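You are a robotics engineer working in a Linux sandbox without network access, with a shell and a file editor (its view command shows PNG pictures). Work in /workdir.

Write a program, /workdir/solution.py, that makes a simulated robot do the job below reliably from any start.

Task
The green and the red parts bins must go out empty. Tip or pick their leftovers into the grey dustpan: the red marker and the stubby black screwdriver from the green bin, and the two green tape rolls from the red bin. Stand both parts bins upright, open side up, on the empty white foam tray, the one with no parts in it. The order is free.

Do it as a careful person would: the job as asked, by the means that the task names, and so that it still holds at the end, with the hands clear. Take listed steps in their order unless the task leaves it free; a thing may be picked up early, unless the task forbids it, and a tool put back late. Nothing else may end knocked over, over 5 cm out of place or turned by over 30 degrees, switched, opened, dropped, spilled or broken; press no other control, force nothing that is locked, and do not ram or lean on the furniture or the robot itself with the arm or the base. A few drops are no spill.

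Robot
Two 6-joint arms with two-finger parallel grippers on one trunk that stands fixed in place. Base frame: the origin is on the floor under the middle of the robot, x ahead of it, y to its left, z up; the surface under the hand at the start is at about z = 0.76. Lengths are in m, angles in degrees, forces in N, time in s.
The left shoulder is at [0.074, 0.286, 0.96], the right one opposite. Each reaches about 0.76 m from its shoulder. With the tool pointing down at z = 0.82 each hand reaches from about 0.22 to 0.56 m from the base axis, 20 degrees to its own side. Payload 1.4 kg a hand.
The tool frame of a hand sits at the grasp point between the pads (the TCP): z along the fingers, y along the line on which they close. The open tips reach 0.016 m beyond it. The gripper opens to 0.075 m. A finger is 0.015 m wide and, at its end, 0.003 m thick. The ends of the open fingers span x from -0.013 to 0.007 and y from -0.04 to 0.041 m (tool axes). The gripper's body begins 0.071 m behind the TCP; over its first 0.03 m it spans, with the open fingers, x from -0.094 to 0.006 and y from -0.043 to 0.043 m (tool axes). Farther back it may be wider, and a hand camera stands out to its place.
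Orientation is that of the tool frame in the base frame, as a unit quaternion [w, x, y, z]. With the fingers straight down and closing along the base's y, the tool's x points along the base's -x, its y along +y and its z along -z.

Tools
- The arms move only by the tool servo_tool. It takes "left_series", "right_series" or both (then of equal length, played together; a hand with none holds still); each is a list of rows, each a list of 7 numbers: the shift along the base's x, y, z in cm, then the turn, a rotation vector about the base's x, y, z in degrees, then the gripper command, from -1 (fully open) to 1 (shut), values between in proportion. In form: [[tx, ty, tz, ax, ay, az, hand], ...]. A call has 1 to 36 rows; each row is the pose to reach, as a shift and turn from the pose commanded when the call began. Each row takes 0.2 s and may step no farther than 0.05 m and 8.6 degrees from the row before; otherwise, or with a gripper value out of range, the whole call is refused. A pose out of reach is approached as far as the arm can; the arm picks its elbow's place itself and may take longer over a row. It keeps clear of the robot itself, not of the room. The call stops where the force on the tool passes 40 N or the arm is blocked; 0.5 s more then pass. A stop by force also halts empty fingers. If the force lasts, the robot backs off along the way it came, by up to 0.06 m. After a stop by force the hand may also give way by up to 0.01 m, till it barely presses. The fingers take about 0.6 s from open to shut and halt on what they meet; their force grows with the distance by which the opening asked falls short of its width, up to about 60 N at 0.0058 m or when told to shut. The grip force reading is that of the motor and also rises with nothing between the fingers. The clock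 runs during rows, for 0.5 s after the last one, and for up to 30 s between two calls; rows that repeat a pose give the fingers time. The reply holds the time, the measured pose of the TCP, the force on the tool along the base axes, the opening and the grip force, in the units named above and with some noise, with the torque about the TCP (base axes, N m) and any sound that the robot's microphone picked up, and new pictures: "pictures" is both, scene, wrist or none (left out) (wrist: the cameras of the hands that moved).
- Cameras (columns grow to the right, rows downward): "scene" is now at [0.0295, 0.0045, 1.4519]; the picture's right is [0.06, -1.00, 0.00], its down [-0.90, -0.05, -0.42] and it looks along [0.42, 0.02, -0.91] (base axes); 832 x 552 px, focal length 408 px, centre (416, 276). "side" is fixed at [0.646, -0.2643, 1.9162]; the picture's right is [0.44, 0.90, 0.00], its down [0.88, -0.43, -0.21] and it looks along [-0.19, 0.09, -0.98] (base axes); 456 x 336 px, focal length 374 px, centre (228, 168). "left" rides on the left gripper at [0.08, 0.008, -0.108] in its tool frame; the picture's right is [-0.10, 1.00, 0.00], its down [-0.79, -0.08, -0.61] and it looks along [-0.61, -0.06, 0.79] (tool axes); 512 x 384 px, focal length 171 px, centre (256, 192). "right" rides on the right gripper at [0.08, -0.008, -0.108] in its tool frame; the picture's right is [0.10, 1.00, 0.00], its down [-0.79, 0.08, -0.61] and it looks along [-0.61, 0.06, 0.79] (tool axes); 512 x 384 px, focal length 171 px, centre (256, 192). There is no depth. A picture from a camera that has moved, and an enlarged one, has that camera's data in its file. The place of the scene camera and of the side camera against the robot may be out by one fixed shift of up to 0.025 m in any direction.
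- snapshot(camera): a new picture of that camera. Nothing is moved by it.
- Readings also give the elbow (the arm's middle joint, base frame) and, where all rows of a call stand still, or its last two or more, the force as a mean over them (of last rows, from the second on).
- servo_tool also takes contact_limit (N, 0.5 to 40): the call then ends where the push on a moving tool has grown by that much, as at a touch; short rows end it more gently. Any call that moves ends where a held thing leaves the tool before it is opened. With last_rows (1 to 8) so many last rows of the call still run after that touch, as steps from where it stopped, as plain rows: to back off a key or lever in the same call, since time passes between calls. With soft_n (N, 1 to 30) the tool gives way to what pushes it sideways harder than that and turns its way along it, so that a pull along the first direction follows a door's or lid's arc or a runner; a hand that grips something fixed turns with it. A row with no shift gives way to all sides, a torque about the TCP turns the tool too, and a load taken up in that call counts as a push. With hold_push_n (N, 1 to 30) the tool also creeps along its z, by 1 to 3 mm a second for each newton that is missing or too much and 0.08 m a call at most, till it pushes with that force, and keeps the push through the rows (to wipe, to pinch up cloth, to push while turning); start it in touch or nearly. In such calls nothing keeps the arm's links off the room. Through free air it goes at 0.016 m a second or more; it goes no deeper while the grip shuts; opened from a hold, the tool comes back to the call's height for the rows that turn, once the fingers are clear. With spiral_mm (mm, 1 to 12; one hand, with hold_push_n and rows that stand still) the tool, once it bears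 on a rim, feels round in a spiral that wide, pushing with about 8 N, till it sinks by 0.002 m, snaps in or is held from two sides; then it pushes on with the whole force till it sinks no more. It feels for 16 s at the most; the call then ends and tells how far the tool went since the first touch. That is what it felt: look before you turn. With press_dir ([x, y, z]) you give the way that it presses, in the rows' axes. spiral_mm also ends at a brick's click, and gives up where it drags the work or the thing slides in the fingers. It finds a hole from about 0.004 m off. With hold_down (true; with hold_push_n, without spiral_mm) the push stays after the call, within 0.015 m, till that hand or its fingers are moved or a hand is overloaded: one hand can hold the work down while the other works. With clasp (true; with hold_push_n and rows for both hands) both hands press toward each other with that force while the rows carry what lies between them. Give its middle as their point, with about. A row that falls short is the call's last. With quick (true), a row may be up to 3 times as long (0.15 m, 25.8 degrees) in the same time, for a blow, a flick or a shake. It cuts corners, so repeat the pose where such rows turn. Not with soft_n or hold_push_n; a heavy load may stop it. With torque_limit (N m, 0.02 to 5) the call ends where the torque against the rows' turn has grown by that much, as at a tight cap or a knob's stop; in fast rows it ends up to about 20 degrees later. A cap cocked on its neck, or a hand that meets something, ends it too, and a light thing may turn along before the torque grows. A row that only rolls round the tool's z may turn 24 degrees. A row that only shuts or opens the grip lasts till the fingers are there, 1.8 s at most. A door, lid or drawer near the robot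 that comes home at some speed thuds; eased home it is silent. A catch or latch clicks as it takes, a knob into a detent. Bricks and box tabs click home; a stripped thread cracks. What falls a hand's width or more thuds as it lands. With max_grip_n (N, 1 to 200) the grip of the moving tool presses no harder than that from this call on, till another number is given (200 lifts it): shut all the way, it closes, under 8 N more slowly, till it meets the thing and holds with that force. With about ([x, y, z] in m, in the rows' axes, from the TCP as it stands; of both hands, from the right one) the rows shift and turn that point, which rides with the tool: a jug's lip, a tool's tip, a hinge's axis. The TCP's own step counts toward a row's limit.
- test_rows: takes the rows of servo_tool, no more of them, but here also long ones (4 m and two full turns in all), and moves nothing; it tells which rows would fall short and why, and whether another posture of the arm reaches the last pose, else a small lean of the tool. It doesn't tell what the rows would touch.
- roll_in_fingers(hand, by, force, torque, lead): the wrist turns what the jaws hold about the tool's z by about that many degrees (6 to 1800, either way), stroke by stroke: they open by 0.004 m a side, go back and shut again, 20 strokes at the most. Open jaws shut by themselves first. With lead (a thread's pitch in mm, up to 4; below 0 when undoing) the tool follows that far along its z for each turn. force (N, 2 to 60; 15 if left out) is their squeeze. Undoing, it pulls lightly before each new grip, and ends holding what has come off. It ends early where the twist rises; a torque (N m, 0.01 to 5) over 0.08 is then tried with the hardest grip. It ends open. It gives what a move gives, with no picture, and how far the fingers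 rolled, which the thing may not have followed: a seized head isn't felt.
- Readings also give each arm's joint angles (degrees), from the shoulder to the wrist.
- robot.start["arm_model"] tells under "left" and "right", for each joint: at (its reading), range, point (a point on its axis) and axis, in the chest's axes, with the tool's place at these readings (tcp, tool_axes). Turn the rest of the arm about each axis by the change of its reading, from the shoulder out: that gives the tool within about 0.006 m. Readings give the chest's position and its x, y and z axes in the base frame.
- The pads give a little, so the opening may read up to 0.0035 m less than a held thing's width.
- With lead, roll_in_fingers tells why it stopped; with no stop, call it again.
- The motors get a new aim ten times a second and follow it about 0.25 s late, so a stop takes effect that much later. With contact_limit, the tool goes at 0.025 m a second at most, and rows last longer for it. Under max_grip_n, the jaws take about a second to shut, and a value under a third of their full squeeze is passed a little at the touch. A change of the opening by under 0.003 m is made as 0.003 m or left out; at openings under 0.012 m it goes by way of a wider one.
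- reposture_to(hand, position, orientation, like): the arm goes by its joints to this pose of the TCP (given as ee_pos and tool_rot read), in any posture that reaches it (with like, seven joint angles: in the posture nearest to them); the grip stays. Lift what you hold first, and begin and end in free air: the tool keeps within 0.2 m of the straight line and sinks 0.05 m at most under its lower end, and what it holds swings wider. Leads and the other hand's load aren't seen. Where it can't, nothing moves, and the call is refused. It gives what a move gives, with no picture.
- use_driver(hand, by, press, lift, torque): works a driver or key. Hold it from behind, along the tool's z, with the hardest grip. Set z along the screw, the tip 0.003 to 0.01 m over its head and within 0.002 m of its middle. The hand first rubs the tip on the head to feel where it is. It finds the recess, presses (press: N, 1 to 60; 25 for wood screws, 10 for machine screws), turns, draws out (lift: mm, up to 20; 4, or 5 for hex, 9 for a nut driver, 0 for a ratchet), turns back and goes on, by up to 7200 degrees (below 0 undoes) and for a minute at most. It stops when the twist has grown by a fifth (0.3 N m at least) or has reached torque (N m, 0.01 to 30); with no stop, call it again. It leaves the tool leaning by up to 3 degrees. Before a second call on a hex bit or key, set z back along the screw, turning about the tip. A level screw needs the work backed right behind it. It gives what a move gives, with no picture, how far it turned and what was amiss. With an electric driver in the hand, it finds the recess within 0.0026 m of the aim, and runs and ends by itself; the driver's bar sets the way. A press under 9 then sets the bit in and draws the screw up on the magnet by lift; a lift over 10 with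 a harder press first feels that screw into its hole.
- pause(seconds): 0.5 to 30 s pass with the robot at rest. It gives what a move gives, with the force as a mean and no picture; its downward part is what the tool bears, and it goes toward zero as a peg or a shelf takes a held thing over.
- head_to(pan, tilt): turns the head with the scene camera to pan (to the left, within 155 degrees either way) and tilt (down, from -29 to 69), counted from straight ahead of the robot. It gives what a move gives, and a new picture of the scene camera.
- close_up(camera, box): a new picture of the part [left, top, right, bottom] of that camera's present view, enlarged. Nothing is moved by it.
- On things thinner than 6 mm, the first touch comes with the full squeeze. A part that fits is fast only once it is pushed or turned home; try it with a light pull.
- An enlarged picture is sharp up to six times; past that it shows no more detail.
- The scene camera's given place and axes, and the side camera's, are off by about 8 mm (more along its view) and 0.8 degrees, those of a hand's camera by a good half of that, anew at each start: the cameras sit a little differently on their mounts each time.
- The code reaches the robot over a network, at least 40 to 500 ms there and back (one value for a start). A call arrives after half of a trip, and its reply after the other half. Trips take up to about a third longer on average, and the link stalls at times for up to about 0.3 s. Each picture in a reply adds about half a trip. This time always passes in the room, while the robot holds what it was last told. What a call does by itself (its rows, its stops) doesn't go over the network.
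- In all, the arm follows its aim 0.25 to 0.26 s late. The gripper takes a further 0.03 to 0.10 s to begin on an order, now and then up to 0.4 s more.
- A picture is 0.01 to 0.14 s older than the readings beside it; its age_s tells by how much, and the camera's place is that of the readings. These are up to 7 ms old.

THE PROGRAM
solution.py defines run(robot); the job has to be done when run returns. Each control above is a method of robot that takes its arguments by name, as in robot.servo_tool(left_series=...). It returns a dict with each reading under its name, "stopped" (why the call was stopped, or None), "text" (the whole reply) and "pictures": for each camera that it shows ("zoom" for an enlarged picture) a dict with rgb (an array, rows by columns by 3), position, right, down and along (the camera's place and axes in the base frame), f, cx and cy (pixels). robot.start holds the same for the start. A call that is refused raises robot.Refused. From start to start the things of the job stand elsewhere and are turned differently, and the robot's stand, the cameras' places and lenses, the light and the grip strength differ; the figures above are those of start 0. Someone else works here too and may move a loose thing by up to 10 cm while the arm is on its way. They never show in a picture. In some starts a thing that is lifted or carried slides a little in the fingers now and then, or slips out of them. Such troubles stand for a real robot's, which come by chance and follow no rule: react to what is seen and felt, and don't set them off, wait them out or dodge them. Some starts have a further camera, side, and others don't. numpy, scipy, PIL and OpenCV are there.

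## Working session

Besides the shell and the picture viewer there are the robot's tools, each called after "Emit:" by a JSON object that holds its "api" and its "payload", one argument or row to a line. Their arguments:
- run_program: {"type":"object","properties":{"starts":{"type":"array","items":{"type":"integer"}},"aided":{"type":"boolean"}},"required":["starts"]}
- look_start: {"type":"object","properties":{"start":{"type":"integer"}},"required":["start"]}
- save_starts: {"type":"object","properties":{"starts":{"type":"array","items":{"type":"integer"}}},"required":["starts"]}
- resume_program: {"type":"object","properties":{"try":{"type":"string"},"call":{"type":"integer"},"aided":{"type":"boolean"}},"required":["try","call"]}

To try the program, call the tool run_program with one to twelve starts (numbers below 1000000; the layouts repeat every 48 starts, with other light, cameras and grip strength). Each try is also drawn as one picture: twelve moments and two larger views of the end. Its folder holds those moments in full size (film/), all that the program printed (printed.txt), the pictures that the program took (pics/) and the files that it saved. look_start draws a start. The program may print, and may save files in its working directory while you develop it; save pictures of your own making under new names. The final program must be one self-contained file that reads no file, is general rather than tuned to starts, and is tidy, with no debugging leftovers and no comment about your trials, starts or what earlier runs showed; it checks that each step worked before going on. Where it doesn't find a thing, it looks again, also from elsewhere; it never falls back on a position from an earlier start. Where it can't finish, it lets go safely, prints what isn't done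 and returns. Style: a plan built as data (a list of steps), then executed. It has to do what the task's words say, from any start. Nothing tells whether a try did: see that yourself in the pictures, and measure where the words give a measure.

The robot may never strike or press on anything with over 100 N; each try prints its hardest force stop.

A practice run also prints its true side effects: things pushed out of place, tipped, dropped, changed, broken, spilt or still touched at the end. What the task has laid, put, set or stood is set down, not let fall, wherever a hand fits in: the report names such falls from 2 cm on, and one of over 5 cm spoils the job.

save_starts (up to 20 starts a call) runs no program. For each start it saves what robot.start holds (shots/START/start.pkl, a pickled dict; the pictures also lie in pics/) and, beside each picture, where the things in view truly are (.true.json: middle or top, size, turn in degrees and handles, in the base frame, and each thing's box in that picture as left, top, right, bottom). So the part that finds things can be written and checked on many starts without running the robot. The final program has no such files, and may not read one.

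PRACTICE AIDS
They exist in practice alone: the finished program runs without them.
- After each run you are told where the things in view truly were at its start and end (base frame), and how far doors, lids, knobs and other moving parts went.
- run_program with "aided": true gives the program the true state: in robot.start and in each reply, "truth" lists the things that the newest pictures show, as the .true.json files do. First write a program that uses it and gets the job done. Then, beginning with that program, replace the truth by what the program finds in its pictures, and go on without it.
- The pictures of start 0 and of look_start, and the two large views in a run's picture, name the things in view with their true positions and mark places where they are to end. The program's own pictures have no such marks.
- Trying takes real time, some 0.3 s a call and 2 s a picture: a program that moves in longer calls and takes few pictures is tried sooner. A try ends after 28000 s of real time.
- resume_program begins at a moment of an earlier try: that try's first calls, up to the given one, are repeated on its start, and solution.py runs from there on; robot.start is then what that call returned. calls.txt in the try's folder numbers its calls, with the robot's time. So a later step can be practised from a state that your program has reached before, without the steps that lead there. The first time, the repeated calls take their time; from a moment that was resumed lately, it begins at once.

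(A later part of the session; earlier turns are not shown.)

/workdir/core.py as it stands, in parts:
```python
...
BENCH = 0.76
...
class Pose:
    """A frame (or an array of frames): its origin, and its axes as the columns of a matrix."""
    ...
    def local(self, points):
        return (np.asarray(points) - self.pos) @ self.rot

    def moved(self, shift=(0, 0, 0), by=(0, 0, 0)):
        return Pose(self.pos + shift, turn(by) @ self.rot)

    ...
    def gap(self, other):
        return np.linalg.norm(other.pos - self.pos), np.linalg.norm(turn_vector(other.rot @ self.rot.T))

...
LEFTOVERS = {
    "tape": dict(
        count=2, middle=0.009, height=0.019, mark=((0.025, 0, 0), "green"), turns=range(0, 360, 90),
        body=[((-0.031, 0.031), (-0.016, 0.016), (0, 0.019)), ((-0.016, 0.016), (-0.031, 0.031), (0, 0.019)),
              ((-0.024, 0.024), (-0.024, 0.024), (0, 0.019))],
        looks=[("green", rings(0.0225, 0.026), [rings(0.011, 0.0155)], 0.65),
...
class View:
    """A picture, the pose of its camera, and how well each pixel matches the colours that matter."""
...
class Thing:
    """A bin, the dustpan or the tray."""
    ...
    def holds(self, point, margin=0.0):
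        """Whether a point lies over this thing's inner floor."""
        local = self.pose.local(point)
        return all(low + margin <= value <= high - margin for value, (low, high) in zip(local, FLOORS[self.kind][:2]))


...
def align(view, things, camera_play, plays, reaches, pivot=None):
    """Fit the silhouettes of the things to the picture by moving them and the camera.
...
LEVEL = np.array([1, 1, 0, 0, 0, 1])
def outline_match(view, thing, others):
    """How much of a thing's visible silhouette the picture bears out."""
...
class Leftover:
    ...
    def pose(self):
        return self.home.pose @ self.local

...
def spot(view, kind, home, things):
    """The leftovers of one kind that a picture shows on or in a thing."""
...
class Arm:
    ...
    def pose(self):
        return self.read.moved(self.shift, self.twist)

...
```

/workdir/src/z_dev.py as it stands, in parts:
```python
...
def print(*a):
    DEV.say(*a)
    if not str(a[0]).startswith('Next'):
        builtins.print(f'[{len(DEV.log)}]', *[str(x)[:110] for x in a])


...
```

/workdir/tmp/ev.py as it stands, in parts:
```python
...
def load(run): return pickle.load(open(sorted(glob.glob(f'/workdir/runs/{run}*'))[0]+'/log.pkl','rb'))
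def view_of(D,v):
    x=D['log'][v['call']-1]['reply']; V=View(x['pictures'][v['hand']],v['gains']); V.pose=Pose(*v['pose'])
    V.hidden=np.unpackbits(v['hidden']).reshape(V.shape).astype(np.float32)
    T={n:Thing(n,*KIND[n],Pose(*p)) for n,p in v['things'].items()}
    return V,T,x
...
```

Emit:
{"api": "run_program", "payload": {
  "starts": [23,27,25,28,4,20,17,18],
  "aided": true
}}

```text
start 23: the program ran to its end; ended at 449 s after 223 calls; force stops 0; side effects: none; picture: runs/017_start23/film.png
truly, at the start (base frame, m): stubby screwdriver middle [0.445, -0.17, 0.78], turned -90.0 degrees; dustpan middle [0.482, 0.262, 0.792], turned 0.0 degrees; marker pen middle [0.53, -0.17, 0.773], turned 0.0 degrees; insulating tape middle [0.497, 0.004, 0.773], turned -82.0 degrees; insulating tape middle [0.595, 0.018, 0.773], turned -82.0 degrees; green parts bin middle [0.51, -0.17, 0.822], turned -90.0 degrees; side base tray top [0.56, -0.47, 0.78], turned -90.0 degrees; red reject bin middle [0.546, 0.011, 0.822], turned -82.0 degrees
truly, at the end (base frame, m): stubby screwdriver middle [0.531, 0.186, 0.78], turned 0.0 degrees; dustpan middle [0.482, 0.262, 0.792], turned 0.0 degrees; marker pen middle [0.533, 0.243, 0.773], turned 15.0 degrees; insulating tape middle [0.504, 0.313, 0.773], turned -89.0 degrees; insulating tape middle [0.576, 0.315, 0.774], turned -92.0 degrees; green parts bin middle [0.56, -0.383, 0.842], turned -90.0 degrees; side base tray top [0.56, -0.47, 0.779], turned -90.0 degrees; red reject bin middle [0.524, -0.552, 0.842], turned -90.0 degrees; side base tray middle [0.56, -0.47, 0.774], turned -90.0 degrees
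truly, parts that move: tester's power switch turns from -12 (shut) to 12 (open) degrees: -12 at the start, -12 to -12 on the way, -12 at the end; green test button slides from 0 (shut) to 3 (open) mm: -0 at the start, -0 to -0 on the way, -0 at the end; bench scale tare button slides from 0 (shut) to 2 (open) mm: -0 at the start, -0 to -0 on the way, -0 at the end; screwdriver bit turns from 0 (shut) to 360 (open) degrees: -0 at the start, -0 to -0 on the way, -0 at the end; screwdriver trigger turns from 0 (shut) to 5 (open) degrees: -0 at the start, -0 to -0 on the way, -0 at the end
[223] All done.
[223] END pics 59 cpu 23

start 27: the program ran to its end; ended at 382 s after 197 calls; force stops 0; side effects: none; picture: runs/017_start27/film.png
truly, at the start (base frame, m): stubby screwdriver middle [0.345, -0.12, 0.78], turned -90.0 degrees; dustpan middle [0.382, 0.312, 0.792], turned 0.0 degrees; marker pen middle [0.43, -0.12, 0.773], turned 0.0 degrees; insulating tape middle [0.498, 0.085, 0.773], turned 104.0 degrees; insulating tape middle [0.4, 0.061, 0.773], turned 104.0 degrees; green parts bin middle [0.41, -0.12, 0.822], turned -90.0 degrees; side base tray top [0.46, -0.42, 0.78], turned -90.0 degrees; red reject bin middle [0.449, 0.073, 0.822], turned 104.0 degrees; side base tray middle [0.46, -0.42, 0.774], turned -90.0 degrees
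truly, at the end (base frame, m): stubby screwdriver middle [0.441, 0.244, 0.78], turned -3.0 degrees; dustpan middle [0.383, 0.312, 0.792], turned 0.0 degrees; marker pen middle [0.437, 0.297, 0.773], turned 15.0 degrees; insulating tape middle [0.405, 0.36, 0.773], turned 90.0 degrees; insulating tape middle [0.477, 0.367, 0.774], turned 96.0 degrees; green parts bin middle [0.426, -0.33, 0.842], turned -89.0 degrees; side base tray top [0.46, -0.42, 0.779], turned -90.0 degrees; red reject bin middle [0.42, -0.495, 0.842], turned 92.0 degrees; side base tray middle [0.46, -0.42, 0.774], turned -90.0 degrees; tester's power switch middle [0.63, 0.6, 0.81], turned to -12.0 degrees (shut -12.0, open 12.0); green test button middle [0.63, 0.64, 0.812], slid to -0.0 (shut 0.0, open 0.003); power supply plug middle [0.68, 0.452, 0.805], turned -90.0 degrees; speaker tester middle [0.65, 0.66, 0.79], turned -90.0 degrees
truly, parts that move: tester's power switch turns from -12 (shut) to 12 (open) degrees: -12 at the start, -12 to -12 on the way, -12 at the end; green test button slides from 0 (shut) to 3 (open) mm: -0 at the start, -0 to -0 on the way, -0 at the end; bench scale tare button slides from 0 (shut) to 2 (open) mm: -0 at the start, -0 to -0 on the way, -0 at the end; screwdriver bit turns from 0 (shut) to 360 (open) degrees: -0 at the start, -0 to -0 on the way, -0 at the end; screwdriver trigger turns from 0 (shut) to 5 (open) degrees: -0 at the start, -0 to -0 on the way, -0 at the end
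[197] All done.
[197] END pics 58 cpu 23

start 25: the program ran to its end; ended at 399 s after 187 calls; force stops 0; side effects: none; picture: runs/017_start25/film.png
truly, at the start (base frame, m): stubby screwdriver middle [0.345, -0.07, 0.78], turned -90.0 degrees; dustpan middle [0.383, 0.362, 0.792], turned 0.0 degrees; marker pen middle [0.43, -0.07, 0.773], turned 0.0 degrees; insulating tape middle [0.38, 0.141, 0.773], turned -100.0 degrees; insulating tape middle [0.478, 0.123, 0.773], turned -100.0 degrees; green parts bin middle [0.41, -0.07, 0.822], turned -90.0 degrees; side base tray top [0.46, -0.37, 0.78], turned -90.0 degrees; red reject bin middle [0.429, 0.132, 0.822], turned -100.0 degrees; side base tray middle [0.46, -0.37, 0.774], turned -90.0 degrees
truly, at the end (base frame, m): stubby screwdriver middle [0.433, 0.293, 0.78], turned 5.0 degrees; dustpan middle [0.383, 0.362, 0.792], turned 0.0 degrees; marker pen middle [0.437, 0.345, 0.773], turned 0.0 degrees; insulating tape middle [0.405, 0.414, 0.773], turned -89.0 degrees; insulating tape middle [0.467, 0.416, 0.774], turned -89.0 degrees; green parts bin middle [0.429, -0.28, 0.842], turned -89.0 degrees; side base tray top [0.46, -0.37, 0.779], turned -90.0 degrees; red reject bin middle [0.431, -0.455, 0.842], turned -91.0 degrees; side base tray middle [0.46, -0.37, 0.774], turned -90.0 degrees; tester's power switch middle [0.63, 0.65, 0.81], turned to -12.0 degrees (shut -12.0, open 12.0); power supply plug middle [0.68, 0.502, 0.805], turned -90.0 degrees; green test button middle [0.63, 0.69, 0.812], slid to -0.0 (shut 0.0, open 0.003); finished base middle [0.643, -0.643, 0.833], turned 179.0 degrees; finished base middle [0.644, -0.665, 0.833], turned 179.0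 degrees
truly, parts that move: tester's power switch turns from -12 (shut) to 12 (open) degrees: -12 at the start, -12 to -12 on the way, -12 at the end; green test button slides from 0 (shut) to 3 (open) mm: -0 at the start, -0 to -0 on the way, -0 at the end; bench scale tare button slides from 0 (shut) to 2 (open) mm: -0 at the start, -0 to -0 on the way, -0 at the end; screwdriver bit turns from 0 (shut) to 360 (open) degrees: -0 at the start, -0 to -0 on the way, -0 at the end; screwdriver trigger turns from 0 (shut) to 5 (open) degrees: -0 at the start, -0 to -0 on the way, -0 at the end
[187] All done.
[187] END pics 55 cpu 21

start 28: the program ran to its end; ended at 429 s after 206 calls; force stops 0; side effects: none; picture: runs/017_start28/film.png
truly, at the start (base frame, m): stubby screwdriver middle [0.345, -0.07, 0.78], turned -90.0 degrees; dustpan middle [0.383, 0.362, 0.792], turned 0.0 degrees; marker pen middle [0.43, -0.07, 0.773], turned 0.0 degrees; insulating tape middle [0.489, 0.111, 0.773], turned 76.0 degrees; insulating tape middle [0.393, 0.135, 0.773], turned 76.0 degrees; green parts bin middle [0.41, -0.07, 0.822], turned -90.0 degrees; side base tray top [0.46, -0.37, 0.78], turned -90.0 degrees; red reject bin middle [0.441, 0.123, 0.822], turned 76.0 degrees; side base tray middle [0.46, -0.37, 0.774], turned -90.0 degrees
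truly, at the end (base frame, m): stubby screwdriver middle [0.434, 0.293, 0.78], turned -2.0 degrees; dustpan middle [0.383, 0.362, 0.792], turned 0.0 degrees; marker pen middle [0.434, 0.343, 0.773], turned 16.0 degrees; insulating tape middle [0.402, 0.413, 0.773], turned 89.0 degrees; insulating tape middle [0.477, 0.418, 0.774], turned 86.0 degrees; green parts bin middle [0.441, -0.288, 0.842], turned -88.0 degrees; side base tray top [0.46, -0.37, 0.779], turned -90.0 degrees; red reject bin middle [0.424, -0.453, 0.842], turned 91.0 degrees; side base tray middle [0.46, -0.37, 0.774], turned -90.0 degrees; tester's power switch middle [0.63, 0.65, 0.81], turned to -12.0 degrees (shut -12.0, open 12.0); power supply plug middle [0.68, 0.502, 0.805], turned -90.0 degrees; green test button middle [0.63, 0.69, 0.812], slid to -0.0 (shut 0.0, open 0.003); finished base middle [0.643, -0.643, 0.833], turned 179.0 degrees; finished base middle [0.644, -0.665, 0.833], turned 179.0 degrees
truly, parts that move: tester's power switch turns from -12 (shut) to 12 (open) degrees: -12 at the start, -12 to -12 on the way, -12 at the end; green test button slides from 0 (shut) to 3 (open) mm: -0 at the start, -0 to -0 on the way, -0 at the end; bench scale tare button slides from 0 (shut) to 2 (open) mm: -0 at the start, -0 to -0 on the way, -0 at the end; screwdriver bit turns from 0 (shut) to 360 (open) degrees: -0 at the start, -0 to -0 on the way, -0 at the end; screwdriver trigger turns from 0 (shut) to 5 (open) degrees: -0 at the start, -0 to -0 on the way, -0 at the end
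[35] Trouble: the left arm stopped: stopped in row 8 (left hand): the held thing left the tool; the commanded pose is now th
[206] All done.
[206] END pics 60 cpu 21

start 4: the program ran to its end; ended at 433 s after 203 calls; force stops 0; side effects: none; picture: runs/017_start4/film.png
truly, at the start (base frame, m): stubby screwdriver middle [0.395, -0.12, 0.78], turned -90.0 degrees; dustpan middle [0.432, 0.312, 0.792], turned 0.0 degrees; marker pen middle [0.48, -0.12, 0.773], turned 0.0 degrees; insulating tape middle [0.559, 0.077, 0.773], turned 91.0 degrees; insulating tape middle [0.459, 0.076, 0.773], turned 91.0 degrees; green parts bin middle [0.46, -0.12, 0.822], turned -90.0 degrees; side base tray top [0.51, -0.42, 0.78], turned -90.0 degrees; red reject bin middle [0.509, 0.077, 0.822], turned 91.0 degrees; side base tray middle [0.51, -0.42, 0.774], turned -90.0 degrees
truly, at the end (base frame, m): stubby screwdriver middle [0.483, 0.242, 0.78], turned -2.0 degrees; dustpan middle [0.433, 0.312, 0.792], turned 0.0 degrees; marker pen middle [0.486, 0.295, 0.772], turned 1.0 degrees; insulating tape middle [0.454, 0.363, 0.773], turned 90.0 degrees; insulating tape middle [0.531, 0.37, 0.775], turned 90.0 degrees; green parts bin middle [0.509, -0.335, 0.842], turned -90.0 degrees; side base tray top [0.51, -0.42, 0.779], turned -90.0 degrees; red reject bin middle [0.475, -0.503, 0.842], turned 91.0 degrees; side base tray middle [0.51, -0.42, 0.774], turned -90.0 degrees; tester's power switch middle [0.68, 0.6, 0.81], turned to -12.0 degrees (shut -12.0, open 12.0)
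truly, parts that move: tester's power switch turns from -12 (shut) to 12 (open) degrees: -12 at the start, -12 to -12 on the way, -12 at the end; green test button slides from 0 (shut) to 3 (open) mm: -0 at the start, -0 to -0 on the way, -0 at the end; screwdriver bit turns from 0 (shut) to 360 (open) degrees: -0 at the start, -0 to -0 on the way, -0 at the end; screwdriver trigger turns from 0 (shut) to 5 (open) degrees: -0 at the start, -0 to -0 on the way, -0 at the end
[203] All done.
[203] END pics 60 cpu 24

start 20: the program ran to its end; ended at 419 s after 216 calls; force stops 0; side effects: none; picture: runs/017_start20/film.png
truly, at the start (base frame, m): stubby screwdriver middle [0.378, -0.112, 0.78], turned -88.0 degrees; dustpan middle [0.432, 0.312, 0.792], turned 0.0 degrees; marker pen middle [0.463, -0.109, 0.773], turned 2.0 degrees; insulating tape middle [0.53, 0.074, 0.773], turned 93.0 degrees; insulating tape middle [0.43, 0.07, 0.773], turned 93.0 degrees; green parts bin middle [0.443, -0.11, 0.822], turned -88.0 degrees; side base tray top [0.51, -0.42, 0.78], turned -90.0 degrees; red reject bin middle [0.48, 0.072, 0.822], turned 93.0 degrees; side base tray middle [0.51, -0.42, 0.774], turned -90.0 degrees
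truly, at the end (base frame, m): stubby screwdriver middle [0.483, 0.242, 0.78], turned -3.0 degrees; dustpan middle [0.433, 0.313, 0.792], turned 0.0 degrees; marker pen middle [0.487, 0.295, 0.773], turned 15.0 degrees; insulating tape middle [0.453, 0.366, 0.773], turned 91.0 degrees; insulating tape middle [0.521, 0.369, 0.774], turned 90.0 degrees; green parts bin middle [0.508, -0.339, 0.842], turned -90.0 degrees; side base tray top [0.51, -0.42, 0.779], turned -90.0 degrees; red reject bin middle [0.476, -0.506, 0.842], turned 91.0 degrees; side base tray middle [0.51, -0.42, 0.774], turned -90.0 degrees; tester's power switch middle [0.68, 0.6, 0.81], turned to -12.0 degrees (shut -12.0, open 12.0); green test button middle [0.68, 0.64, 0.812], slid to -0.0 (shut 0.0, open 0.003)
truly, parts that move: tester's power switch turns from -12 (shut) to 12 (open) degrees: -12 at the start, -12 to -12 on the way, -12 at the end; green test button slides from 0 (shut) to 3 (open) mm: -0 at the start, -0 to -0 on the way, -0 at the end; bench scale tare button slides from 0 (shut) to 2 (open) mm: -0 at the start, -0 to -0 on the way, -0 at the end; screwdriver bit turns from 0 (shut) to 360 (open) degrees: -0 at the start, -0 to -0 on the way, -0 at the end; screwdriver trigger turns from 0 (shut) to 5 (open) degrees: -0 at the start, -0 to -0 on the way, -0 at the end
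[216] All done.
[216] END pics 58 cpu 22

start 17: the program ran to its end; ended at 388 s after 193 calls; force stops 0; side effects: none; picture: runs/017_start17/film.png
truly, at the start (base frame, m): stubby screwdriver middle [0.395, -0.12, 0.78], turned -90.0 degrees; dustpan middle [0.432, 0.312, 0.792], turned 0.0 degrees; marker pen middle [0.48, -0.12, 0.773], turned 0.0 degrees; insulating tape middle [0.477, 0.063, 0.773], turned 78.0 degrees; insulating tape middle [0.379, 0.083, 0.773], turned 78.0 degrees; green parts bin middle [0.46, -0.12, 0.822], turned -90.0 degrees; side base tray top [0.51, -0.42, 0.78], turned -90.0 degrees; red reject bin middle [0.428, 0.073, 0.822], turned 78.0 degrees; side base tray middle [0.51, -0.42, 0.774], turned -90.0 degrees
truly, at the end (base frame, m): stubby screwdriver middle [0.48, 0.235, 0.78], turned 0.0 degrees; dustpan middle [0.432, 0.312, 0.792], turned 0.0 degrees; marker pen middle [0.486, 0.296, 0.773], turned 15.0 degrees; insulating tape middle [0.453, 0.358, 0.773], turned 89.0 degrees; insulating tape middle [0.521, 0.372, 0.774], turned 91.0 degrees; green parts bin middle [0.456, -0.337, 0.842], turned -90.0 degrees; side base tray top [0.51, -0.42, 0.779], turned -90.0 degrees; red reject bin middle [0.503, -0.505, 0.842], turned 91.0 degrees; side base tray middle [0.51, -0.42, 0.774], turned -90.0 degrees; tester's power switch middle [0.68, 0.6, 0.81], turned to -12.0 degrees (shut -12.0, open 12.0); green test button middle [0.68, 0.64, 0.812], slid to -0.0 (shut 0.0, open 0.003)
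truly, parts that move: tester's power switch turns from -12 (shut) to 12 (open) degrees: -12 at the start, -12 to -12 on the way, -12 at the end; green test button slides from 0 (shut) to 3 (open) mm: -0 at the start, -0 to -0 on the way, -0 at the end; bench scale tare button slides from 0 (shut) to 2 (open) mm: -0 at the start, -0 to -0 on the way, -0 at the end; screwdriver trigger turns from 0 (shut) to 5 (open) degrees: -0 at the start, -0 to -0 on the way, -0 at the end; screwdriver bit turns from 0 (shut) to 360 (open) degrees: -0 at the start, -0 to -0 on the way, -0 at the end
[193] All done.
[193] END pics 57 cpu 22

start 18: the program ran to its end; ended at 426 s after 218 calls; force stops 0; side effects: none; picture: runs/017_start18/film.png
truly, at the start (base frame, m): stubby screwdriver middle [0.445, -0.07, 0.78], turned -90.0 degrees; dustpan middle [0.482, 0.363, 0.792], turned 0.0 degrees; marker pen middle [0.53, -0.07, 0.773], turned 0.0 degrees; insulating tape middle [0.524, 0.125, 0.773], turned -101.0 degrees; insulating tape middle [0.622, 0.105, 0.773], turned -101.0 degrees; green parts bin middle [0.51, -0.07, 0.822], turned -90.0 degrees; side base tray top [0.56, -0.37, 0.78], turned -90.0 degrees; red reject bin middle [0.573, 0.115, 0.822], turned -101.0 degrees; side base tray middle [0.56, -0.37, 0.774], turned -90.0 degrees
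truly, at the end (base frame, m): stubby screwdriver middle [0.534, 0.293, 0.78], turned 6.0 degrees; dustpan middle [0.482, 0.362, 0.792], turned 0.0 degrees; marker pen middle [0.535, 0.345, 0.772], turned 0.0 degrees; insulating tape middle [0.505, 0.413, 0.773], turned -89.0 degrees; insulating tape middle [0.569, 0.418, 0.774], turned -89.0 degrees; green parts bin middle [0.556, -0.285, 0.842], turned -90.0 degrees; side base tray top [0.56, -0.37, 0.779], turned -90.0 degrees; red reject bin middle [0.554, -0.459, 0.842], turned -91.0 degrees; side base tray middle [0.56, -0.37, 0.774], turned -90.0 degrees
truly, parts that move: tester's power switch turns from -12 (shut) to 12 (open) degrees: -12 at the start, -12 to -12 on the way, -12 at the end; green test button slides from 0 (shut) to 3 (open) mm: -0 at the start, -0 to -0 on the way, -0 at the end; bench scale tare button slides from 0 (shut) to 2 (open) mm: -0 at the start, -0 to -0 on the way, -0 at the end; screwdriver bit turns from 0 (shut) to 360 (open) degrees: -0 at the start, -0 to -0 on the way, -0 at the end; screwdriver trigger turns from 0 (shut) to 5 (open) degrees: -0 at the start, -0 to -0 on the way, -0 at the end
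[218] All done.
[218] END pics 59 cpu 25
```

```bash
cd /workdir/tmp; python3 sl.py 017; for r in 23 27 25 28 4 20 17 18; do echo $r; grep -h "hold" ../runs/017_start$r/dev.txt | cut -c1-100; done
```

```text
017_start17
   red r@63-81 f54 up0.16  6/6 5/2 5/2 -16/11 -16/11 -3/3 -3/4 -1/2 -1/2 0/3 -1/3 -1/3 -2/3 -2/3 w 0.0027
017_start18
   red r@88-104 f53 up0.16  10/5 4/2 5/2 0/4 4/4 4/4 2/1 1/2 1/2 -1/2 0/2 0/1 w 0.0028
017_start20
   red r@76-100 f57 up0.16  7/5 5/2 5/2 -18/8 -15/6 -15/6 -12/3 -12/3 -12/3 -11/3 -10/3 -10/3 -10/3 -10/3 -11/3 -10/3 -10/3 -11/3 -10/3 w 0.0027
017_start23
   red r@93-110 f50 up0.16  8/6 5/2 5/2 -11/7 -7/5 -7/5 -2/2 -1/1 -1/1 0/1 0/1 0/1 0/1 w 0.0029
017_start28
   insul@34 SLIP at once
   red r@93-110 f56 up0.17  12/5 9/2 9/2 12/3 12/3 11/3 12/3 13/3 13/3 13/3 13/3 12/3 13/3 w 0.0027
/017_start4
   red r@80-95 f53 up0.16  15/4 14/3 14/3 0/8 2/7 2/7 9/2 9/2 8/3 9/3 9/3 w 0.0029
23
  [96] hold 0.77/110 d [-4.2 -0.3  0. ] [-1.1  0.1  0.4] w 0.0029
  [100] hold 0.49/123 d [1.5 0.5 5.5] [ 0.8 -0.1  1. ] w 0.0029
  [104] hold 0.46/124 d [3.1 0.2 4.1] [ 0.3 -0.2  1.4] w 0.0029
  [207] hold 0.74/76 d [-2.1 -0.3  5.2] [-0.3  2.3 -0.4] w 0.0029
  [210] hold 0.44/75 d [-0.3  0.1  4.1] [ 0.1  0.5 -0.3] w 0.0029
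  [213] hold 0.44/75 d [-0.4  0.1  3.4] [ 0.2  0.4 -0.4] w 0.0029
27
  [65] hold 0.87/86 d [ 5.1  0.4 -0.1] [1.3 0.2 0.5] w 0.0029
  [68] hold 0.84/87 d [3.  0.2 0.2] [1.3 0.1 0.8] w 0.0029
  [72] hold 0.86/86 d [0.4 0.3 0.4] [1.2 0.1 0.7] w 0.0029
  [77] hold 0.87/86 d [0.6 0.4 0.4] [1.2 0.  0.9] w 0.0029
  [175] hold 0.70/67 d [-0.9  0.2  4.3] [ 0.   0.3 -0.3] w 0.0029
  [178] hold 0.61/67 d [-0.2 -0.1  4.4] [ 0.1  0.3 -0.1] w 0.0029
  [183] hold 0.60/67 d [-0.7  0.2  3.7] [ 0.   0.6 -0.6] w 0.0029
  [187] hold 0.61/66 d [-0.1 -0.2  4.8] [ 0.1 -0.1 -0.1] w 0.0029
25
  [60] hold 0.81/120 d [ 0.9 -0.2  0.5] [-1.   0.1  0.1] w 0.0029
  [63] hold 0.56/119 d [ 0.7 -0.2 -1.1] [-1.5  0.1 -1.2] w 0.0029
  [66] hold 0.47/118 d [-2.9 -0.2  1.8] [-0.4 -0.   0.7] w 0.0029
  [168] hold 0.74/86 d [ 0.8 -0.1  2.8] [-0.1 -1.5 -0.4] w 0.0029
  [171] hold 0.64/86 d [ 0.  -0.3  3.8] [-0.1 -1.5 -0.4] w 0.0029
  [175] hold 0.59/86 d [ 1.3 -0.3  3.8] [-0.1 -1.5 -0.3] w 0.0029
28
  [96] hold 0.88/84 d [1.4 0.1 6.1] [1.  1.7 0.8] w 0.0027
  [99] hold 0.86/85 d [-0.7  0.5 16.9] [1.2 4.9 0.4] w 0.0027
  [105] hold 0.86/86 d [-0.4  0.5 17.1] [1.2 4.9 0.4] w 0.0027
  [185] hold 0.99/68 d [0.4 0.3 4. ] [ 0.1  0.2 -0.3] w 0.0027
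  [188] hold 0.87/69 d [2.8 0.3 4. ] [ 0.1  0.8 -0.4] w 0.0027
  [192] hold 0.81/68 d [0.6 0.5 3.8] [ 0.1  0.7 -0.6] w 0.0027
  [196] hold 0.78/67 d [0.4 0.2 3.9] [ 0.1  0.5 -0.3] w 0.0027
4
  [83] hold 0.88/84 d [ 1.2 -0.1 10.9] [0.7 2.7 0.5] w 0.0029
  [87] hold 0.84/82 d [-2.3  0.4 10.4] [0.8 2.8 0.1] w 0.0029
  [90] hold 0.85/84 d [-1.   0.3 10.6] [0.8 2.7 0.2] w 0.0029
  [185] hold 0.88/99 d [ 4.9 -0.   3.9] [-0.3  2.2 -0.4] w 0.0029
  [188] hold 0.67/93 d [ 4.4 -0.1  1.4] [ 0.5  1.2 -0.5] w 0.0029
  [192] hold 0.68/92 d [4.9 0.  1.9] [ 0.3  1.  -0.5] w 0.0029
20
  [79] hold 0.92/84 d [2.9 0.5 0.7] [ 0.7 -0.2  0.1] w 0.0027
  [83] hold 0.86/83 d [0.3 0.2 1.2] [ 0.6 -0.2  0. ] w 0.0027
  [87] hold 0.86/84 d [-2.2  0.4  1.4] [ 0.5 -0.2  0.3] w 0.0027
  [93] hold 0.80/85 d [-2.2  0.2  0.8] [ 0.8 -0.3  0.5] w 0.0027
  [196] hold 0.96/108 d [5.9 0.3 1.2] [ 0.6  0.8 -0.1] w 0.0027
  [199] hold 0.74/105 d [ 3.4 -0.2 -0.5] [ 0.9  1.  -0.5] w 0.0027
  [204] hold 0.74/105 d [ 4.3 -0.2 -0.4] [ 0.7  0.7 -0.4] w 0.0027
17
  [66] hold 0.84/82 d [3.2 0.2 0.4] [ 1.1 -0.4  0.7] w 0.0027
  [69] hold 0.74/84 d [-2.2  0.5  0.5] [ 1.2 -0.4  0.2] w 0.0027
  [74] hold 0.80/84 d [-0.2  0.5  0.8] [ 1.  -0.4  0.2] w 0.0027
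  [172] hold 0.77/91 d [2.9 0.2 4.1] [ 0.1  0.3 -0.4] w 0.0027
  [175] hold 0.68/92 d [3.5 0.2 5.1] [ 0.4  0.1 -0.2] w 0.0027
  [179] hold 0.66/91 d [3.2 0.1 4.4] [ 0.2  0.  -0.3] w 0.0027
  [184] hold 0.66/91 d [4.3 0.3 5.4] [-0.  -0.3 -0.1] w 0.0027
18
  [91] hold 0.77/123 d [4.1 0.2 0.2] [-0.7  1.  -0.1] w 0.0028
  [95] hold 0.60/126 d [ 4.   0.3 -0.6] [-1.2  3.  -0.8] w 0.0028
  [99] hold 0.60/124 d [ 3.8  0.1 -1.5] [-1.6  3.3 -1.2] w 0.0028
  [201] hold 0.96/118 d [ 1.4 -0.4  1.5] [ 0.6  1.2 -0.5] w 0.0028
  [204] hold 0.72/116 d [ 1.4 -0.3  1.8] [ 1.5  1.4 -0.6] w 0.0028
  [208] hold 0.72/115 d [ 2.7 -0.3  7.9] [ 1.3  2.4 -0.5] w 0.0028
```

View /workdir/runs/017_start27/film.png

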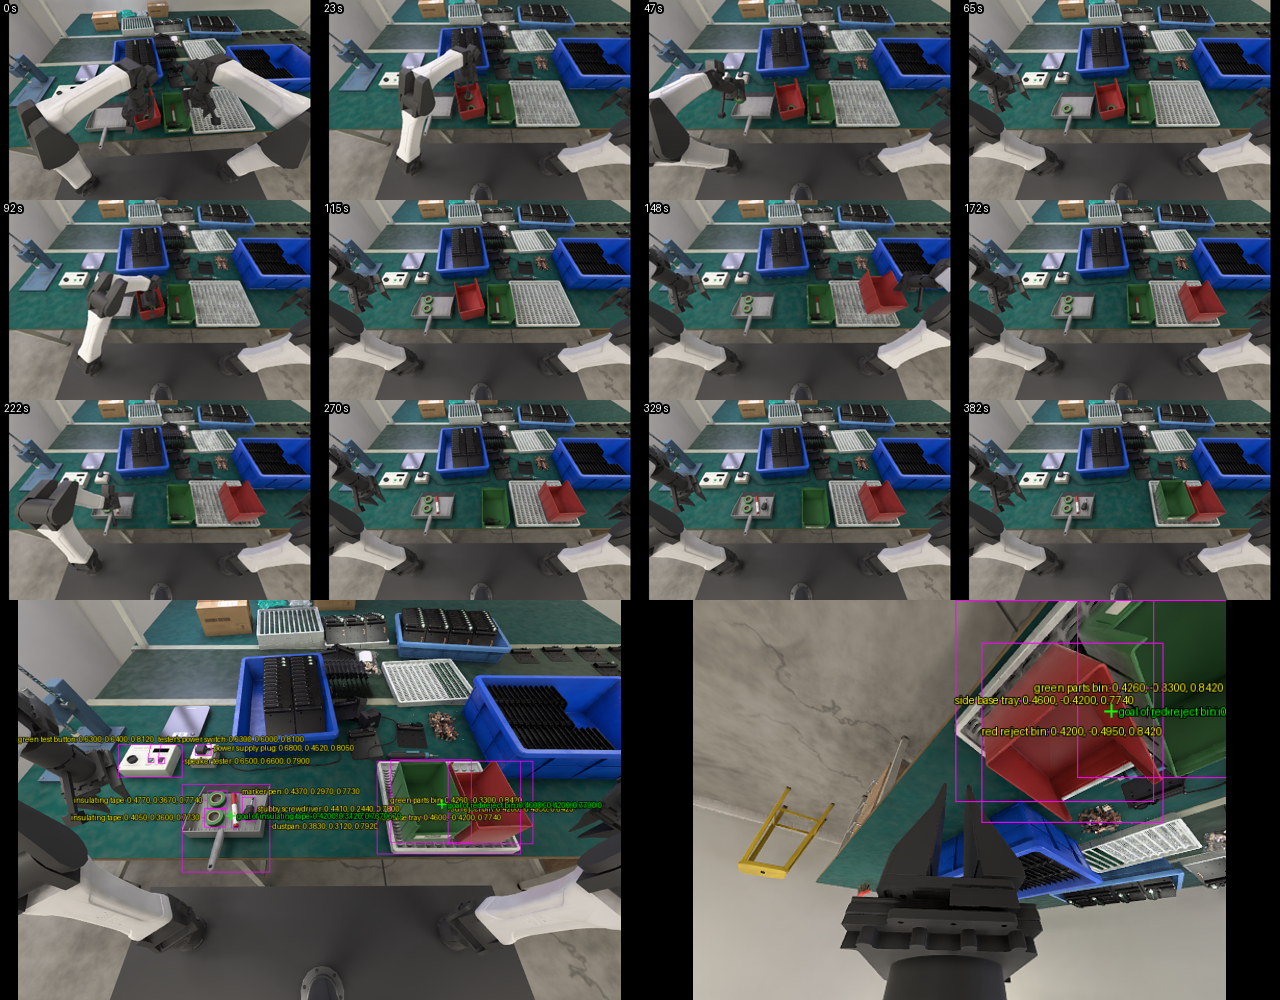

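```bash
cd /workdir/tmp; cat cl.py | head -20; python3 cl.py 017_start23:100 017_start23:210 017_start25:66 017_start28:99 017_start18:208 017_start27:187
```

```text
from ev import *
import re
ims=[]
for a in sys.argv[1:]:
    run,what=a.split(':'); D=load(run); L=open(glob.glob(f'/workdir/runs/{run}')[0]+'/dev.txt').read().split('\n')
    if what.isdigit(): call=int(what)
    else:
        k=[i for i,l in enumerate(L) if l.startswith('   pick '+what)][-1]; k=[i for i in range(k,len(L)) if L[i].startswith('   close')][0]; call=int(re.search(r'\[(\d+)\]',L[k-1]).group(1))
    v=[v for v in D['views'] if v['call']==call][0]; V,T,x=view_of(D,v); im=draw(V,list(T.values()))
    if v['hand'] in('zoom','scene'): im=cv2.resize(im,(512,340)); im=np.vstack([im,np.zeros((44,512,3),'uint8')])
    cv2.putText(im,f'{run} {call}',(5,376),0,.6,(255,255,255),2); ims.append(im)
save(grid(ims,3))
```

View /workdir/tmp/a.png

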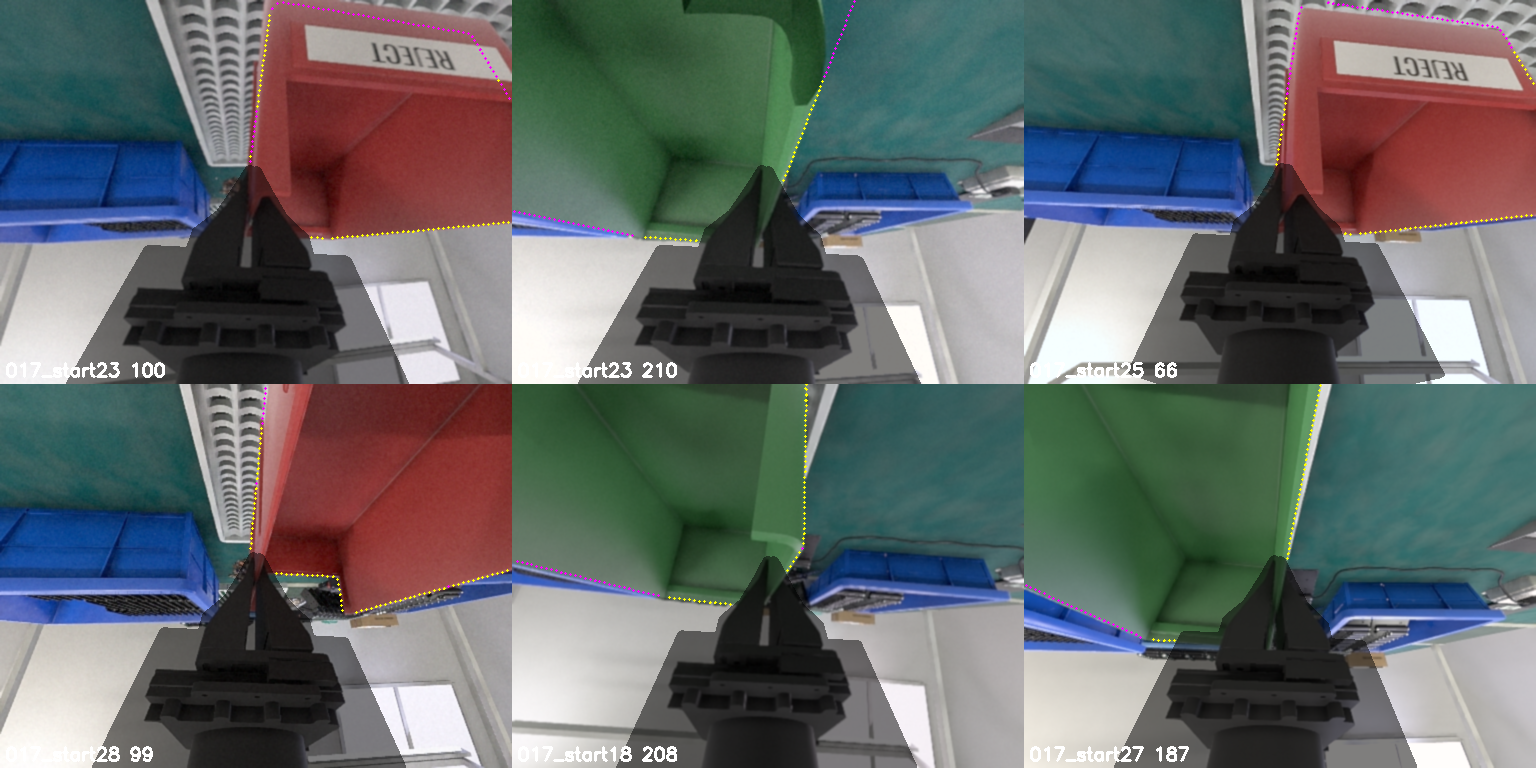

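```bash
cd /workdir/tmp; cat > ws.py <<'EOF'
from ev import *
res={}
for run in sorted(glob.glob('/workdir/runs/017_*')):
    D=pickle.load(open(run+'/log.pkl','rb')); last=-99
    for v in D['views']:
        if v['tag']!='watch': continue
        first=v['call']-last>12; last=v['call']
        V,T,x=view_of(D,v); tool=Pose(*v['prior'])
        b=min([T['red bin'],T['green bin']],key=lambda t:np.linalg.norm(t.pose.local(tool.pos)*[0,1,0])+(.1 if t.pose.pos[2]>.775 and abs(t.pose.pos[2]-.78)<1e-6 else 0))
        p0={n:t.pose for n,t in T.items()}; lifted=b.pose.pos[2]>.775
        for d in (0,-.03,.03,-.06,.06,-.1,.1) if first else (0,):
            for n in T: T[n].pose=p0[n]
            b.pose=p0[b.name].moved(d*p0[b.name].rot[:,0])
            play=np.array([0.015,0.015,0.006,4,4,4])*(1 if lifted else LEVEL)
            align(V,list(T.values()),np.zeros(6),[play if t is b else LEVEL*[.004,.004,0,0,0,1] for t in T.values()],[36,28,20,14,8,5,3,3])
            res.setdefault(abs(d),[]).append((round(b.match,2),b.seen,round(1000*b.pose.gap(p0[b.name])[0])))
for d,r in res.items():
    r=np.array(r); print(d,'n',len(r),'recovered',np.mean(r[:,2]<10).round(2))
    print('  match ok ',np.sort(r[r[:,2]<10][:,0])[:14], 'seen',np.sort(r[r[:,2]<10][:,1])[:8])
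    print('  match bad',np.sort(r[r[:,2]>=10][:,0])[::-1][:24])
EOF
python3 ws.py; grep -h watch ../runs/01[0-3]*/dev.txt | python3 -c "
import sys,re
v=[]
for l in sys.stdin:
    for n,m,s in re.findall(r'(red|gre|tra|dus) ([\d.]+)/(\d+)',l):
        if int(s)>40: v.append((float(m),n,int(s)))
print(len(v),sorted(v)[:40])"
```

```text
0 n 76 recovered 0.99
  match ok  [0.   0.39 0.6  0.62 0.63 0.64 0.65 0.66 0.68 0.68 0.7  0.71 0.71 0.73] seen [ 1.  6.  6. 11. 18. 35. 51. 54.]
  match bad [0.73]
0.03 n 54 recovered 0.63
  match ok  [0.39 0.76 0.79 0.79 0.79 0.81 0.82 0.82 0.83 0.85 0.85 0.86 0.86 0.86] seen [ 7.  8. 11. 19. 34. 35. 52. 58.]
  match bad [1.   0.81 0.78 0.71 0.69 0.67 0.66 0.64 0.61 0.59 0.59 0.59 0.56 0.52 0.5  0.25 0.   0.   0.   0.  ]
0.06 n 54 recovered 0.09
  match ok  [0.85 0.87 0.93 0.94 1.  ] seen [ 92. 101. 105. 107. 120.]
  match bad [0.88 0.69 0.59 0.59 0.5  0.47 0.47 0.46 0.44 0.44 0.42 0.42 0.4  0.4  0.39 0.38 0.36 0.36 0.36 0.33 0.33 0.31 0.31 0.3 ]
0.1 n 54 recovered 0.0
  match ok  [] seen []
  match bad [0.46 0.45 0.43 0.41 0.4  0.39 0.37 0.35 0.31 0.31 0.31 0.3  0.28 0.28 0.27 0.26 0.26 0.25 0.25 0.25 0.24 0.23 0.23 0.21]
730 [(0.36, 'red', 196), (0.38, 'red', 190), (0.39, 'red', 41), (0.41, 'red', 172), (0.42, 'red', 55), (0.43, 'red', 231), (0.45, 'red', 216), (0.47, 'gre', 68), (0.49, 'gre', 78), (0.51, 'gre', 76), (0.51, 'gre', 77), (0.52, 'red', 185), (0.54, 'gre', 102), (0.54, 'gre', 127), (0.54, 'gre', 129), (0.55, 'gre', 104), (0.55, 'gre', 106), (0.55, 'gre', 121), (0.56, 'gre', 71), (0.57, 'gre', 100), (0.57, 'gre', 168), (0.57, 'red', 93), (0.57, 'red', 95), (0.58, 'gre', 72), (0.58, 'gre', 78), (0.58, 'red', 169), (0.59, 'gre', 56), (0.59, 'gre', 61), (0.59, 'gre', 94), (0.59, 'red', 181), (0.6, 'gre', 92), (0.6, 'gre', 128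), (0.61, 'gre', 87), (0.61, 'red', 145), (0.61, 'tra', 159), (0.62, 'gre', 121), (0.62, 'gre', 125), (0.62, 'red', 152), (0.62, 'red', 259), (0.63, 'red', 167)]
```

```bash
cd /workdir/tmp; cat > ws.py <<'EOF'
from ev import *
def refit2(view, thing, pose, others):
    fits = []
    for along in np.arange(-4,5)*0.025:
        trial = Thing(thing.name, thing.kind, thing.colour, pose.moved(along * pose.rot[:, 0]))
        align(view, [trial], np.zeros(6), [LEVEL * [0.02, 0.02, 0, 0, 0, 8]], [8, 5, 3, 3])
        fits.append((outline_match(view, trial, others) - min(2 * abs(along),.1), trial.pose))
    return max(fits, key=lambda fit: fit[0])
res={}
for run in sorted(glob.glob('/workdir/runs/01[237]_*')):
    D=pickle.load(open(run+'/log.pkl','rb')); last=-99
    for v in D['views']:
        if v['tag']!='watch': continue
        V,T,x=view_of(D,v); tool=Pose(*v['prior'])
        b=min([T['red bin'],T['green bin']],key=lambda t:np.linalg.norm(t.pose.local(tool.pos)*[0,1,0])+(.1 if t.pose.pos[2]>.775 and abs(t.pose.pos[2]-.78)<1e-6 else 0))
        first=v['call']-last>12; last=v['call']
        if b.pose.pos[2]>.85 or not first: continue
        pic=dict(x['pictures']['zoom']); s=408/pic['f']; pic['rgb']=cv2.resize(pic['rgb'],None,fx=s,fy=s,interpolation=cv2.INTER_AREA)
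        for k in ('f','cx','cy'): pic[k]=pic[k]*s
        W=View(pic,v['gains']); W.pose=V.pose; W.hidden=cv2.resize(V.hidden,W.shape[::-1],interpolation=cv2.INTER_AREA)
        others=[t for t in T.values() if t is not b]
        for d in (0,-.03,.03,-.06,.06,-.09,.09):
            sc,p=refit2(W,b,b.pose.moved(d*b.pose.rot[:,0]),others)
            res.setdefault(abs(d),[]).append((round(sc,2),round(1000*p.gap(b.pose)[0]),round(1000*p.gap(b.pose.moved(d*b.pose.rot[:,0]))[0])))
            if d==0 and p.gap(b.pose)[0]>.008: print(run[-11:],v['call'],b.name,sc,p.gap(b.pose),b.pose.pos)
for d,r in res.items():
    r=np.array(r); print(d,'n',len(r),'recovered',np.mean(r[:,1]<10).round(2),'flagged',np.mean(r[:,2]>15).round(2),'scores',np.sort(r[:,0])[:10])
EOF
python3 ws.py
```

```text
012_start12 179 green bin 0.11864939967214225 (np.float64(0.07504047805411129), np.float64(3.887536273406184)) [ 0.425 -0.023  0.805]
012_start13 208 green bin 0.003407465644081925 (np.float64(0.07501067625746884), np.float64(1.2131304362076702)) [0.41  0.03  0.808]
012_start15 249 green bin 0.11598922887591692 (np.float64(0.0999363278883151), np.float64(5.405184771223491)) [ 0.441 -0.028  0.809]
012_start16 176 green bin 0.1221661726872589 (np.float64(0.0750640110024803), np.float64(4.7280420259150375)) [ 0.437 -0.002  0.809]
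012_start19 164 green bin 0.14869570440934132 (np.float64(0.1000253203992913), np.float64(5.385775687939378)) [ 0.402 -0.07   0.811]
012_start20 190 green bin 0.12228892270361097 (np.float64(0.07500228178417938), np.float64(0.10530501713073895)) [0.42  0.011 0.807]
012_start21 163 green bin 0.03860145332788148 (np.float64(0.07493381426640967), np.float64(2.542716965780063)) [ 0.394 -0.025  0.811]
013_start22 185 green bin 0.07445279490486467 (np.float64(0.09997196894406052), np.float64(6.25007481787149)) [ 0.427 -0.021  0.811]
013_start25 218 green bin 0.3448853052798787 (np.float64(0.02489961050046306), np.float64(3.5329110479735655)) [ 0.403 -0.067  0.811]
013_start26 199 green bin 0.1312390984485548 (np.float64(0.050157318570664036), np.float64(3.076539620615354)) [ 0.41  -0.019  0.805]
013_start28 194 green bin 0.15357199533903745 (np.float64(0.05044472251575171), np.float64(4.632896580791084)) [ 0.394 -0.074  0.811]
013_start63 192 green bin 0.3360445330370634 (np.float64(0.050182617084229886), np.float64(3.390529020742159)) [ 0.438 -0.039  0.804]
017_start23 208 green bin 0.030692171116722705 (np.float64(0.10000826294476313), np.float64(0.9502844423932191)) [0.476 0.004 0.825]
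017_start25 169 green bin 0.19436502270216385 (np.float64(0.05043520133895385), np.float64(4.5835231411171)) [ 0.373 -0.003  0.828]
017_start27 176 green bin 0.16832102643908672 (np.float64(0.05006900626488948), np.float64(1.2882032090453197)) [ 0.393 -0.072  0.829]
017_start28 186 green bin 0.30400533249087713 (np.float64(0.018906887299923136), np.float64(0.3866998438424524)) [ 0.397 -0.075  0.829]
/017_start4 186 green bin 0.029618028861270684 (np.float64(0.07499885888652906), np.float64(1.1052024216120147)) [0.438 0.019 0.829]
0 n 72 recovered 0.76 flagged 0.24 scores [0. 0. 0. 0. 0. 0. 0. 0. 0. 0.]
0.03 n 144 recovered 0.55 flagged 0.75 scores [0. 0. 0. 0. 0. 0. 0. 0. 0. 0.]
0.06 n 144 recovered 0.56 flagged 0.68 scores [0. 0. 0. 0. 0. 0. 0. 0. 0. 0.]
0.09 n 144 recovered 0.56 flagged 0.62 scores [0. 0. 0. 0. 0. 0. 0. 0. 0. 0.]
```

```bash
cd /workdir/tmp; cat > fb.py <<'EOF'
from ev import *
import collections
n=collections.Counter(); F=[]
for run in sorted(glob.glob('/workdir/runs/01[237]_*'))[::2]:
    D=pickle.load(open(run+'/log.pkl','rb')); done=set()
    vs=[v for v in D['views'] if v['tag'] in('note','survey') ]
    for v in vs[:4]+vs[4::5]:
        if v['call'] in done: continue
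        done.add(v['call'])
        V,T,x=view_of(D,v); bench=Thing('bench','bench','bench',Pose([v['edge'],0,BENCH])); things=list(T.values()); n[v['hand']]+=1
        for kind in LEFTOVERS:
            for it in spot(V,kind,bench,things):
                if not any(t.holds(it.pose.pos) for t in things):
                    F.append((kind,v['hand'],round(it.score,2),np.round(it.local.pos[0],2),np.round(it.pose.pos[1]-T['tray'].pose.pos[1]-.42,2),run[-11:],v['call']))
print(n)
for f in sorted(F,key=lambda f:(f[0],-f[2]))[:70]: print(*f)
print(len(F))
EOF
timeout 550 python3 fb.py
```

```text
Counter({'scene': 45, 'zoom': 40, 'left': 35})
screwdriver left 0.73 0.11 0.19 012_start12 109
screwdriver scene 0.68 0.26 0.38 013_start29 89
screwdriver scene 0.67 0.26 0.37 013_start29 142
screwdriver scene 0.61 0.24 0.31 013_start27 160
screwdriver left 0.59 0.26 0.26 012_start20 6
screwdriver zoom 0.59 0.24 0.23 013_start27 4
screwdriver scene 0.59 0.24 0.24 013_start27 28
screwdriver zoom 0.59 0.24 0.24 013_start27 29
screwdriver left 0.59 0.24 0.26 017_start20 6
screwdriver left 0.59 0.26 0.27 017_start28 8
screwdriver zoom 0.58 0.24 0.24 012_start16 4
screwdriver left 0.58 0.24 0.25 012_start18 6
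screwdriver scene 0.58 0.24 0.25 012_start18 120
screwdriver scene 0.58 0.24 0.24 012_start20 120
screwdriver left 0.58 0.24 0.25 013_start18 6
screwdriver zoom 0.58 0.24 0.24 013_start23 4
screwdriver scene 0.58 0.24 0.24 013_start27 3
screwdriver scene 0.58 0.26 0.24 013_start27 67
screwdriver zoom 0.58 0.24 0.24 017_start20 4
screwdriver zoom 0.58 0.24 0.24 017_start20 68
screwdriver scene 0.58 0.24 0.24 017_start20 129
screwdriver left 0.58 0.26 0.27 017_start28 6
screwdriver left 0.57 0.23 0.19 012_start14 44
screwdriver zoom 0.57 0.24 0.24 012_start16 29
screwdriver scene 0.57 0.24 0.24 012_start18 160
screwdriver scene 0.57 0.24 0.25 012_start20 3
screwdriver scene 0.57 0.24 0.25 012_start20 29
screwdriver zoom 0.57 0.24 0.24 012_start20 61
screwdriver zoom 0.57 0.24 0.24 013_start23 31
screwdriver zoom 0.57 0.24 0.24 013_start23 78
screwdriver left 0.57 0.26 0.28 013_start25 6
screwdriver left 0.57 0.26 0.25 017_start28 42
screwdriver scene 0.56 0.26 0.24 012_start12 76
screwdriver scene 0.56 0.25 0.23 012_start14 113
screwdriver zoom 0.56 0.24 0.24 012_start20 4
screwdriver scene 0.56 0.24 0.24 013_start23 3
screwdriver scene 0.56 0.26 0.38 013_start25 145
screwdriver zoom 0.56 0.26 0.25 013_start25 205
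screwdriver zoom 0.56 0.26 0.23 013_start29 34
screwdriver zoom 0.56 0.26 0.24 017_start17 4
screwdriver left 0.56 0.24 0.25 017_start17 6
screwdriver left 0.56 0.24 0.25 017_start17 8
screwdriver scene 0.56 0.24 0.24 017_start20 3
screwdriver scene 0.56 0.24 0.24 017_start20 32
screwdriver scene 0.55 0.26 0.24 012_start12 3
screwdriver zoom 0.55 0.24 0.24 012_start12 4
screwdriver scene 0.55 0.26 0.24 012_start12 28
screwdriver scene 0.55 0.26 0.24 012_start12 164
screwdriver zoom 0.55 0.26 0.24 012_start14 4
screwdriver scene 0.55 0.24 0.23 012_start16 187
screwdriver scene 0.55 0.24 0.25 012_start18 3
screwdriver scene 0.55 0.24 0.25 012_start18 25
screwdriver scene 0.55 0.24 0.23 012_start18 318
screwdriver scene 0.55 0.24 0.24 013_start23 30
screwdriver zoom 0.55 0.24 0.3 013_start27 113
screwdriver zoom 0.55 0.26 0.23 013_start29 4
screwdriver scene 0.55 0.24 0.25 017_start17 84
screwdriver scene 0.55 0.24 0.25 017_start17 130
screwdriver zoom 0.55 0.26 0.24 017_start17 158
screwdriver scene 0.54 0.25 0.24 012_start14 3
screwdriver scene 0.54 0.25 0.24 012_start14 26
screwdriver scene 0.54 0.24 0.23 012_start16 3
screwdriver scene 0.54 0.24 0.24 012_start16 28
screwdriver zoom 0.54 0.26 0.23 012_start18 4
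screwdriver zoom 0.54 0.24 0.24 012_start18 64
screwdriver scene 0.54 0.24 0.25 013_start18 3
screwdriver zoom 0.54 0.26 0.24 013_start18 4
screwdriver zoom 0.54 0.26 0.24 013_start18 30
screwdriver scene 0.54 0.26 0.37 013_start29 33
screwdriver scene 0.54 0.24 0.25 017_start17 24
101
```

```bash
cd /workdir/tmp; sed -i 's/^for f in sorted(F.*$/pickle.dump(F,open("F.pkl","wb"))\nfor f in sorted(F,key=lambda f:(f[0],-f[2])):\n    if f[0]!="screwdriver" or f[3]<.22: print(*f)/' fb.py; timeout 550 python3 fb.py; python3 cl.py 012_start12:109 012_start20:6 013_start27:4; grep -ho "gre/sc [-0-9.,]* s[0-9.]*" ../runs/01[237]*/dev.txt | awk '{print substr($3,2)}' | sort -n | awk '{a[NR]=$1} END{print NR,a[1],a[int(NR*.05)],a[int(NR*.25)],a[int(NR*.5)],a[NR]}'; grep -ho "dus/sc [-0-9.,]* s[0-9.]*" ../runs/01[237]*/dev.txt | awk '{print substr($3,2)}' | sort -n | awk '{a[NR]=$1} END{print NR,a[1],a[int(NR*.05)],a[int(NR*.25)],a[int(NR*.5)],a[NR]}'
```

```text
Counter({'scene': 45, 'zoom': 40, 'left': 35})
screwdriver left 0.73 0.11 0.19 012_start12 109
101
300 0.48 0.60 0.71 0.77 0.94
62 0.52 0.55 0.61 0.66 0.78
```

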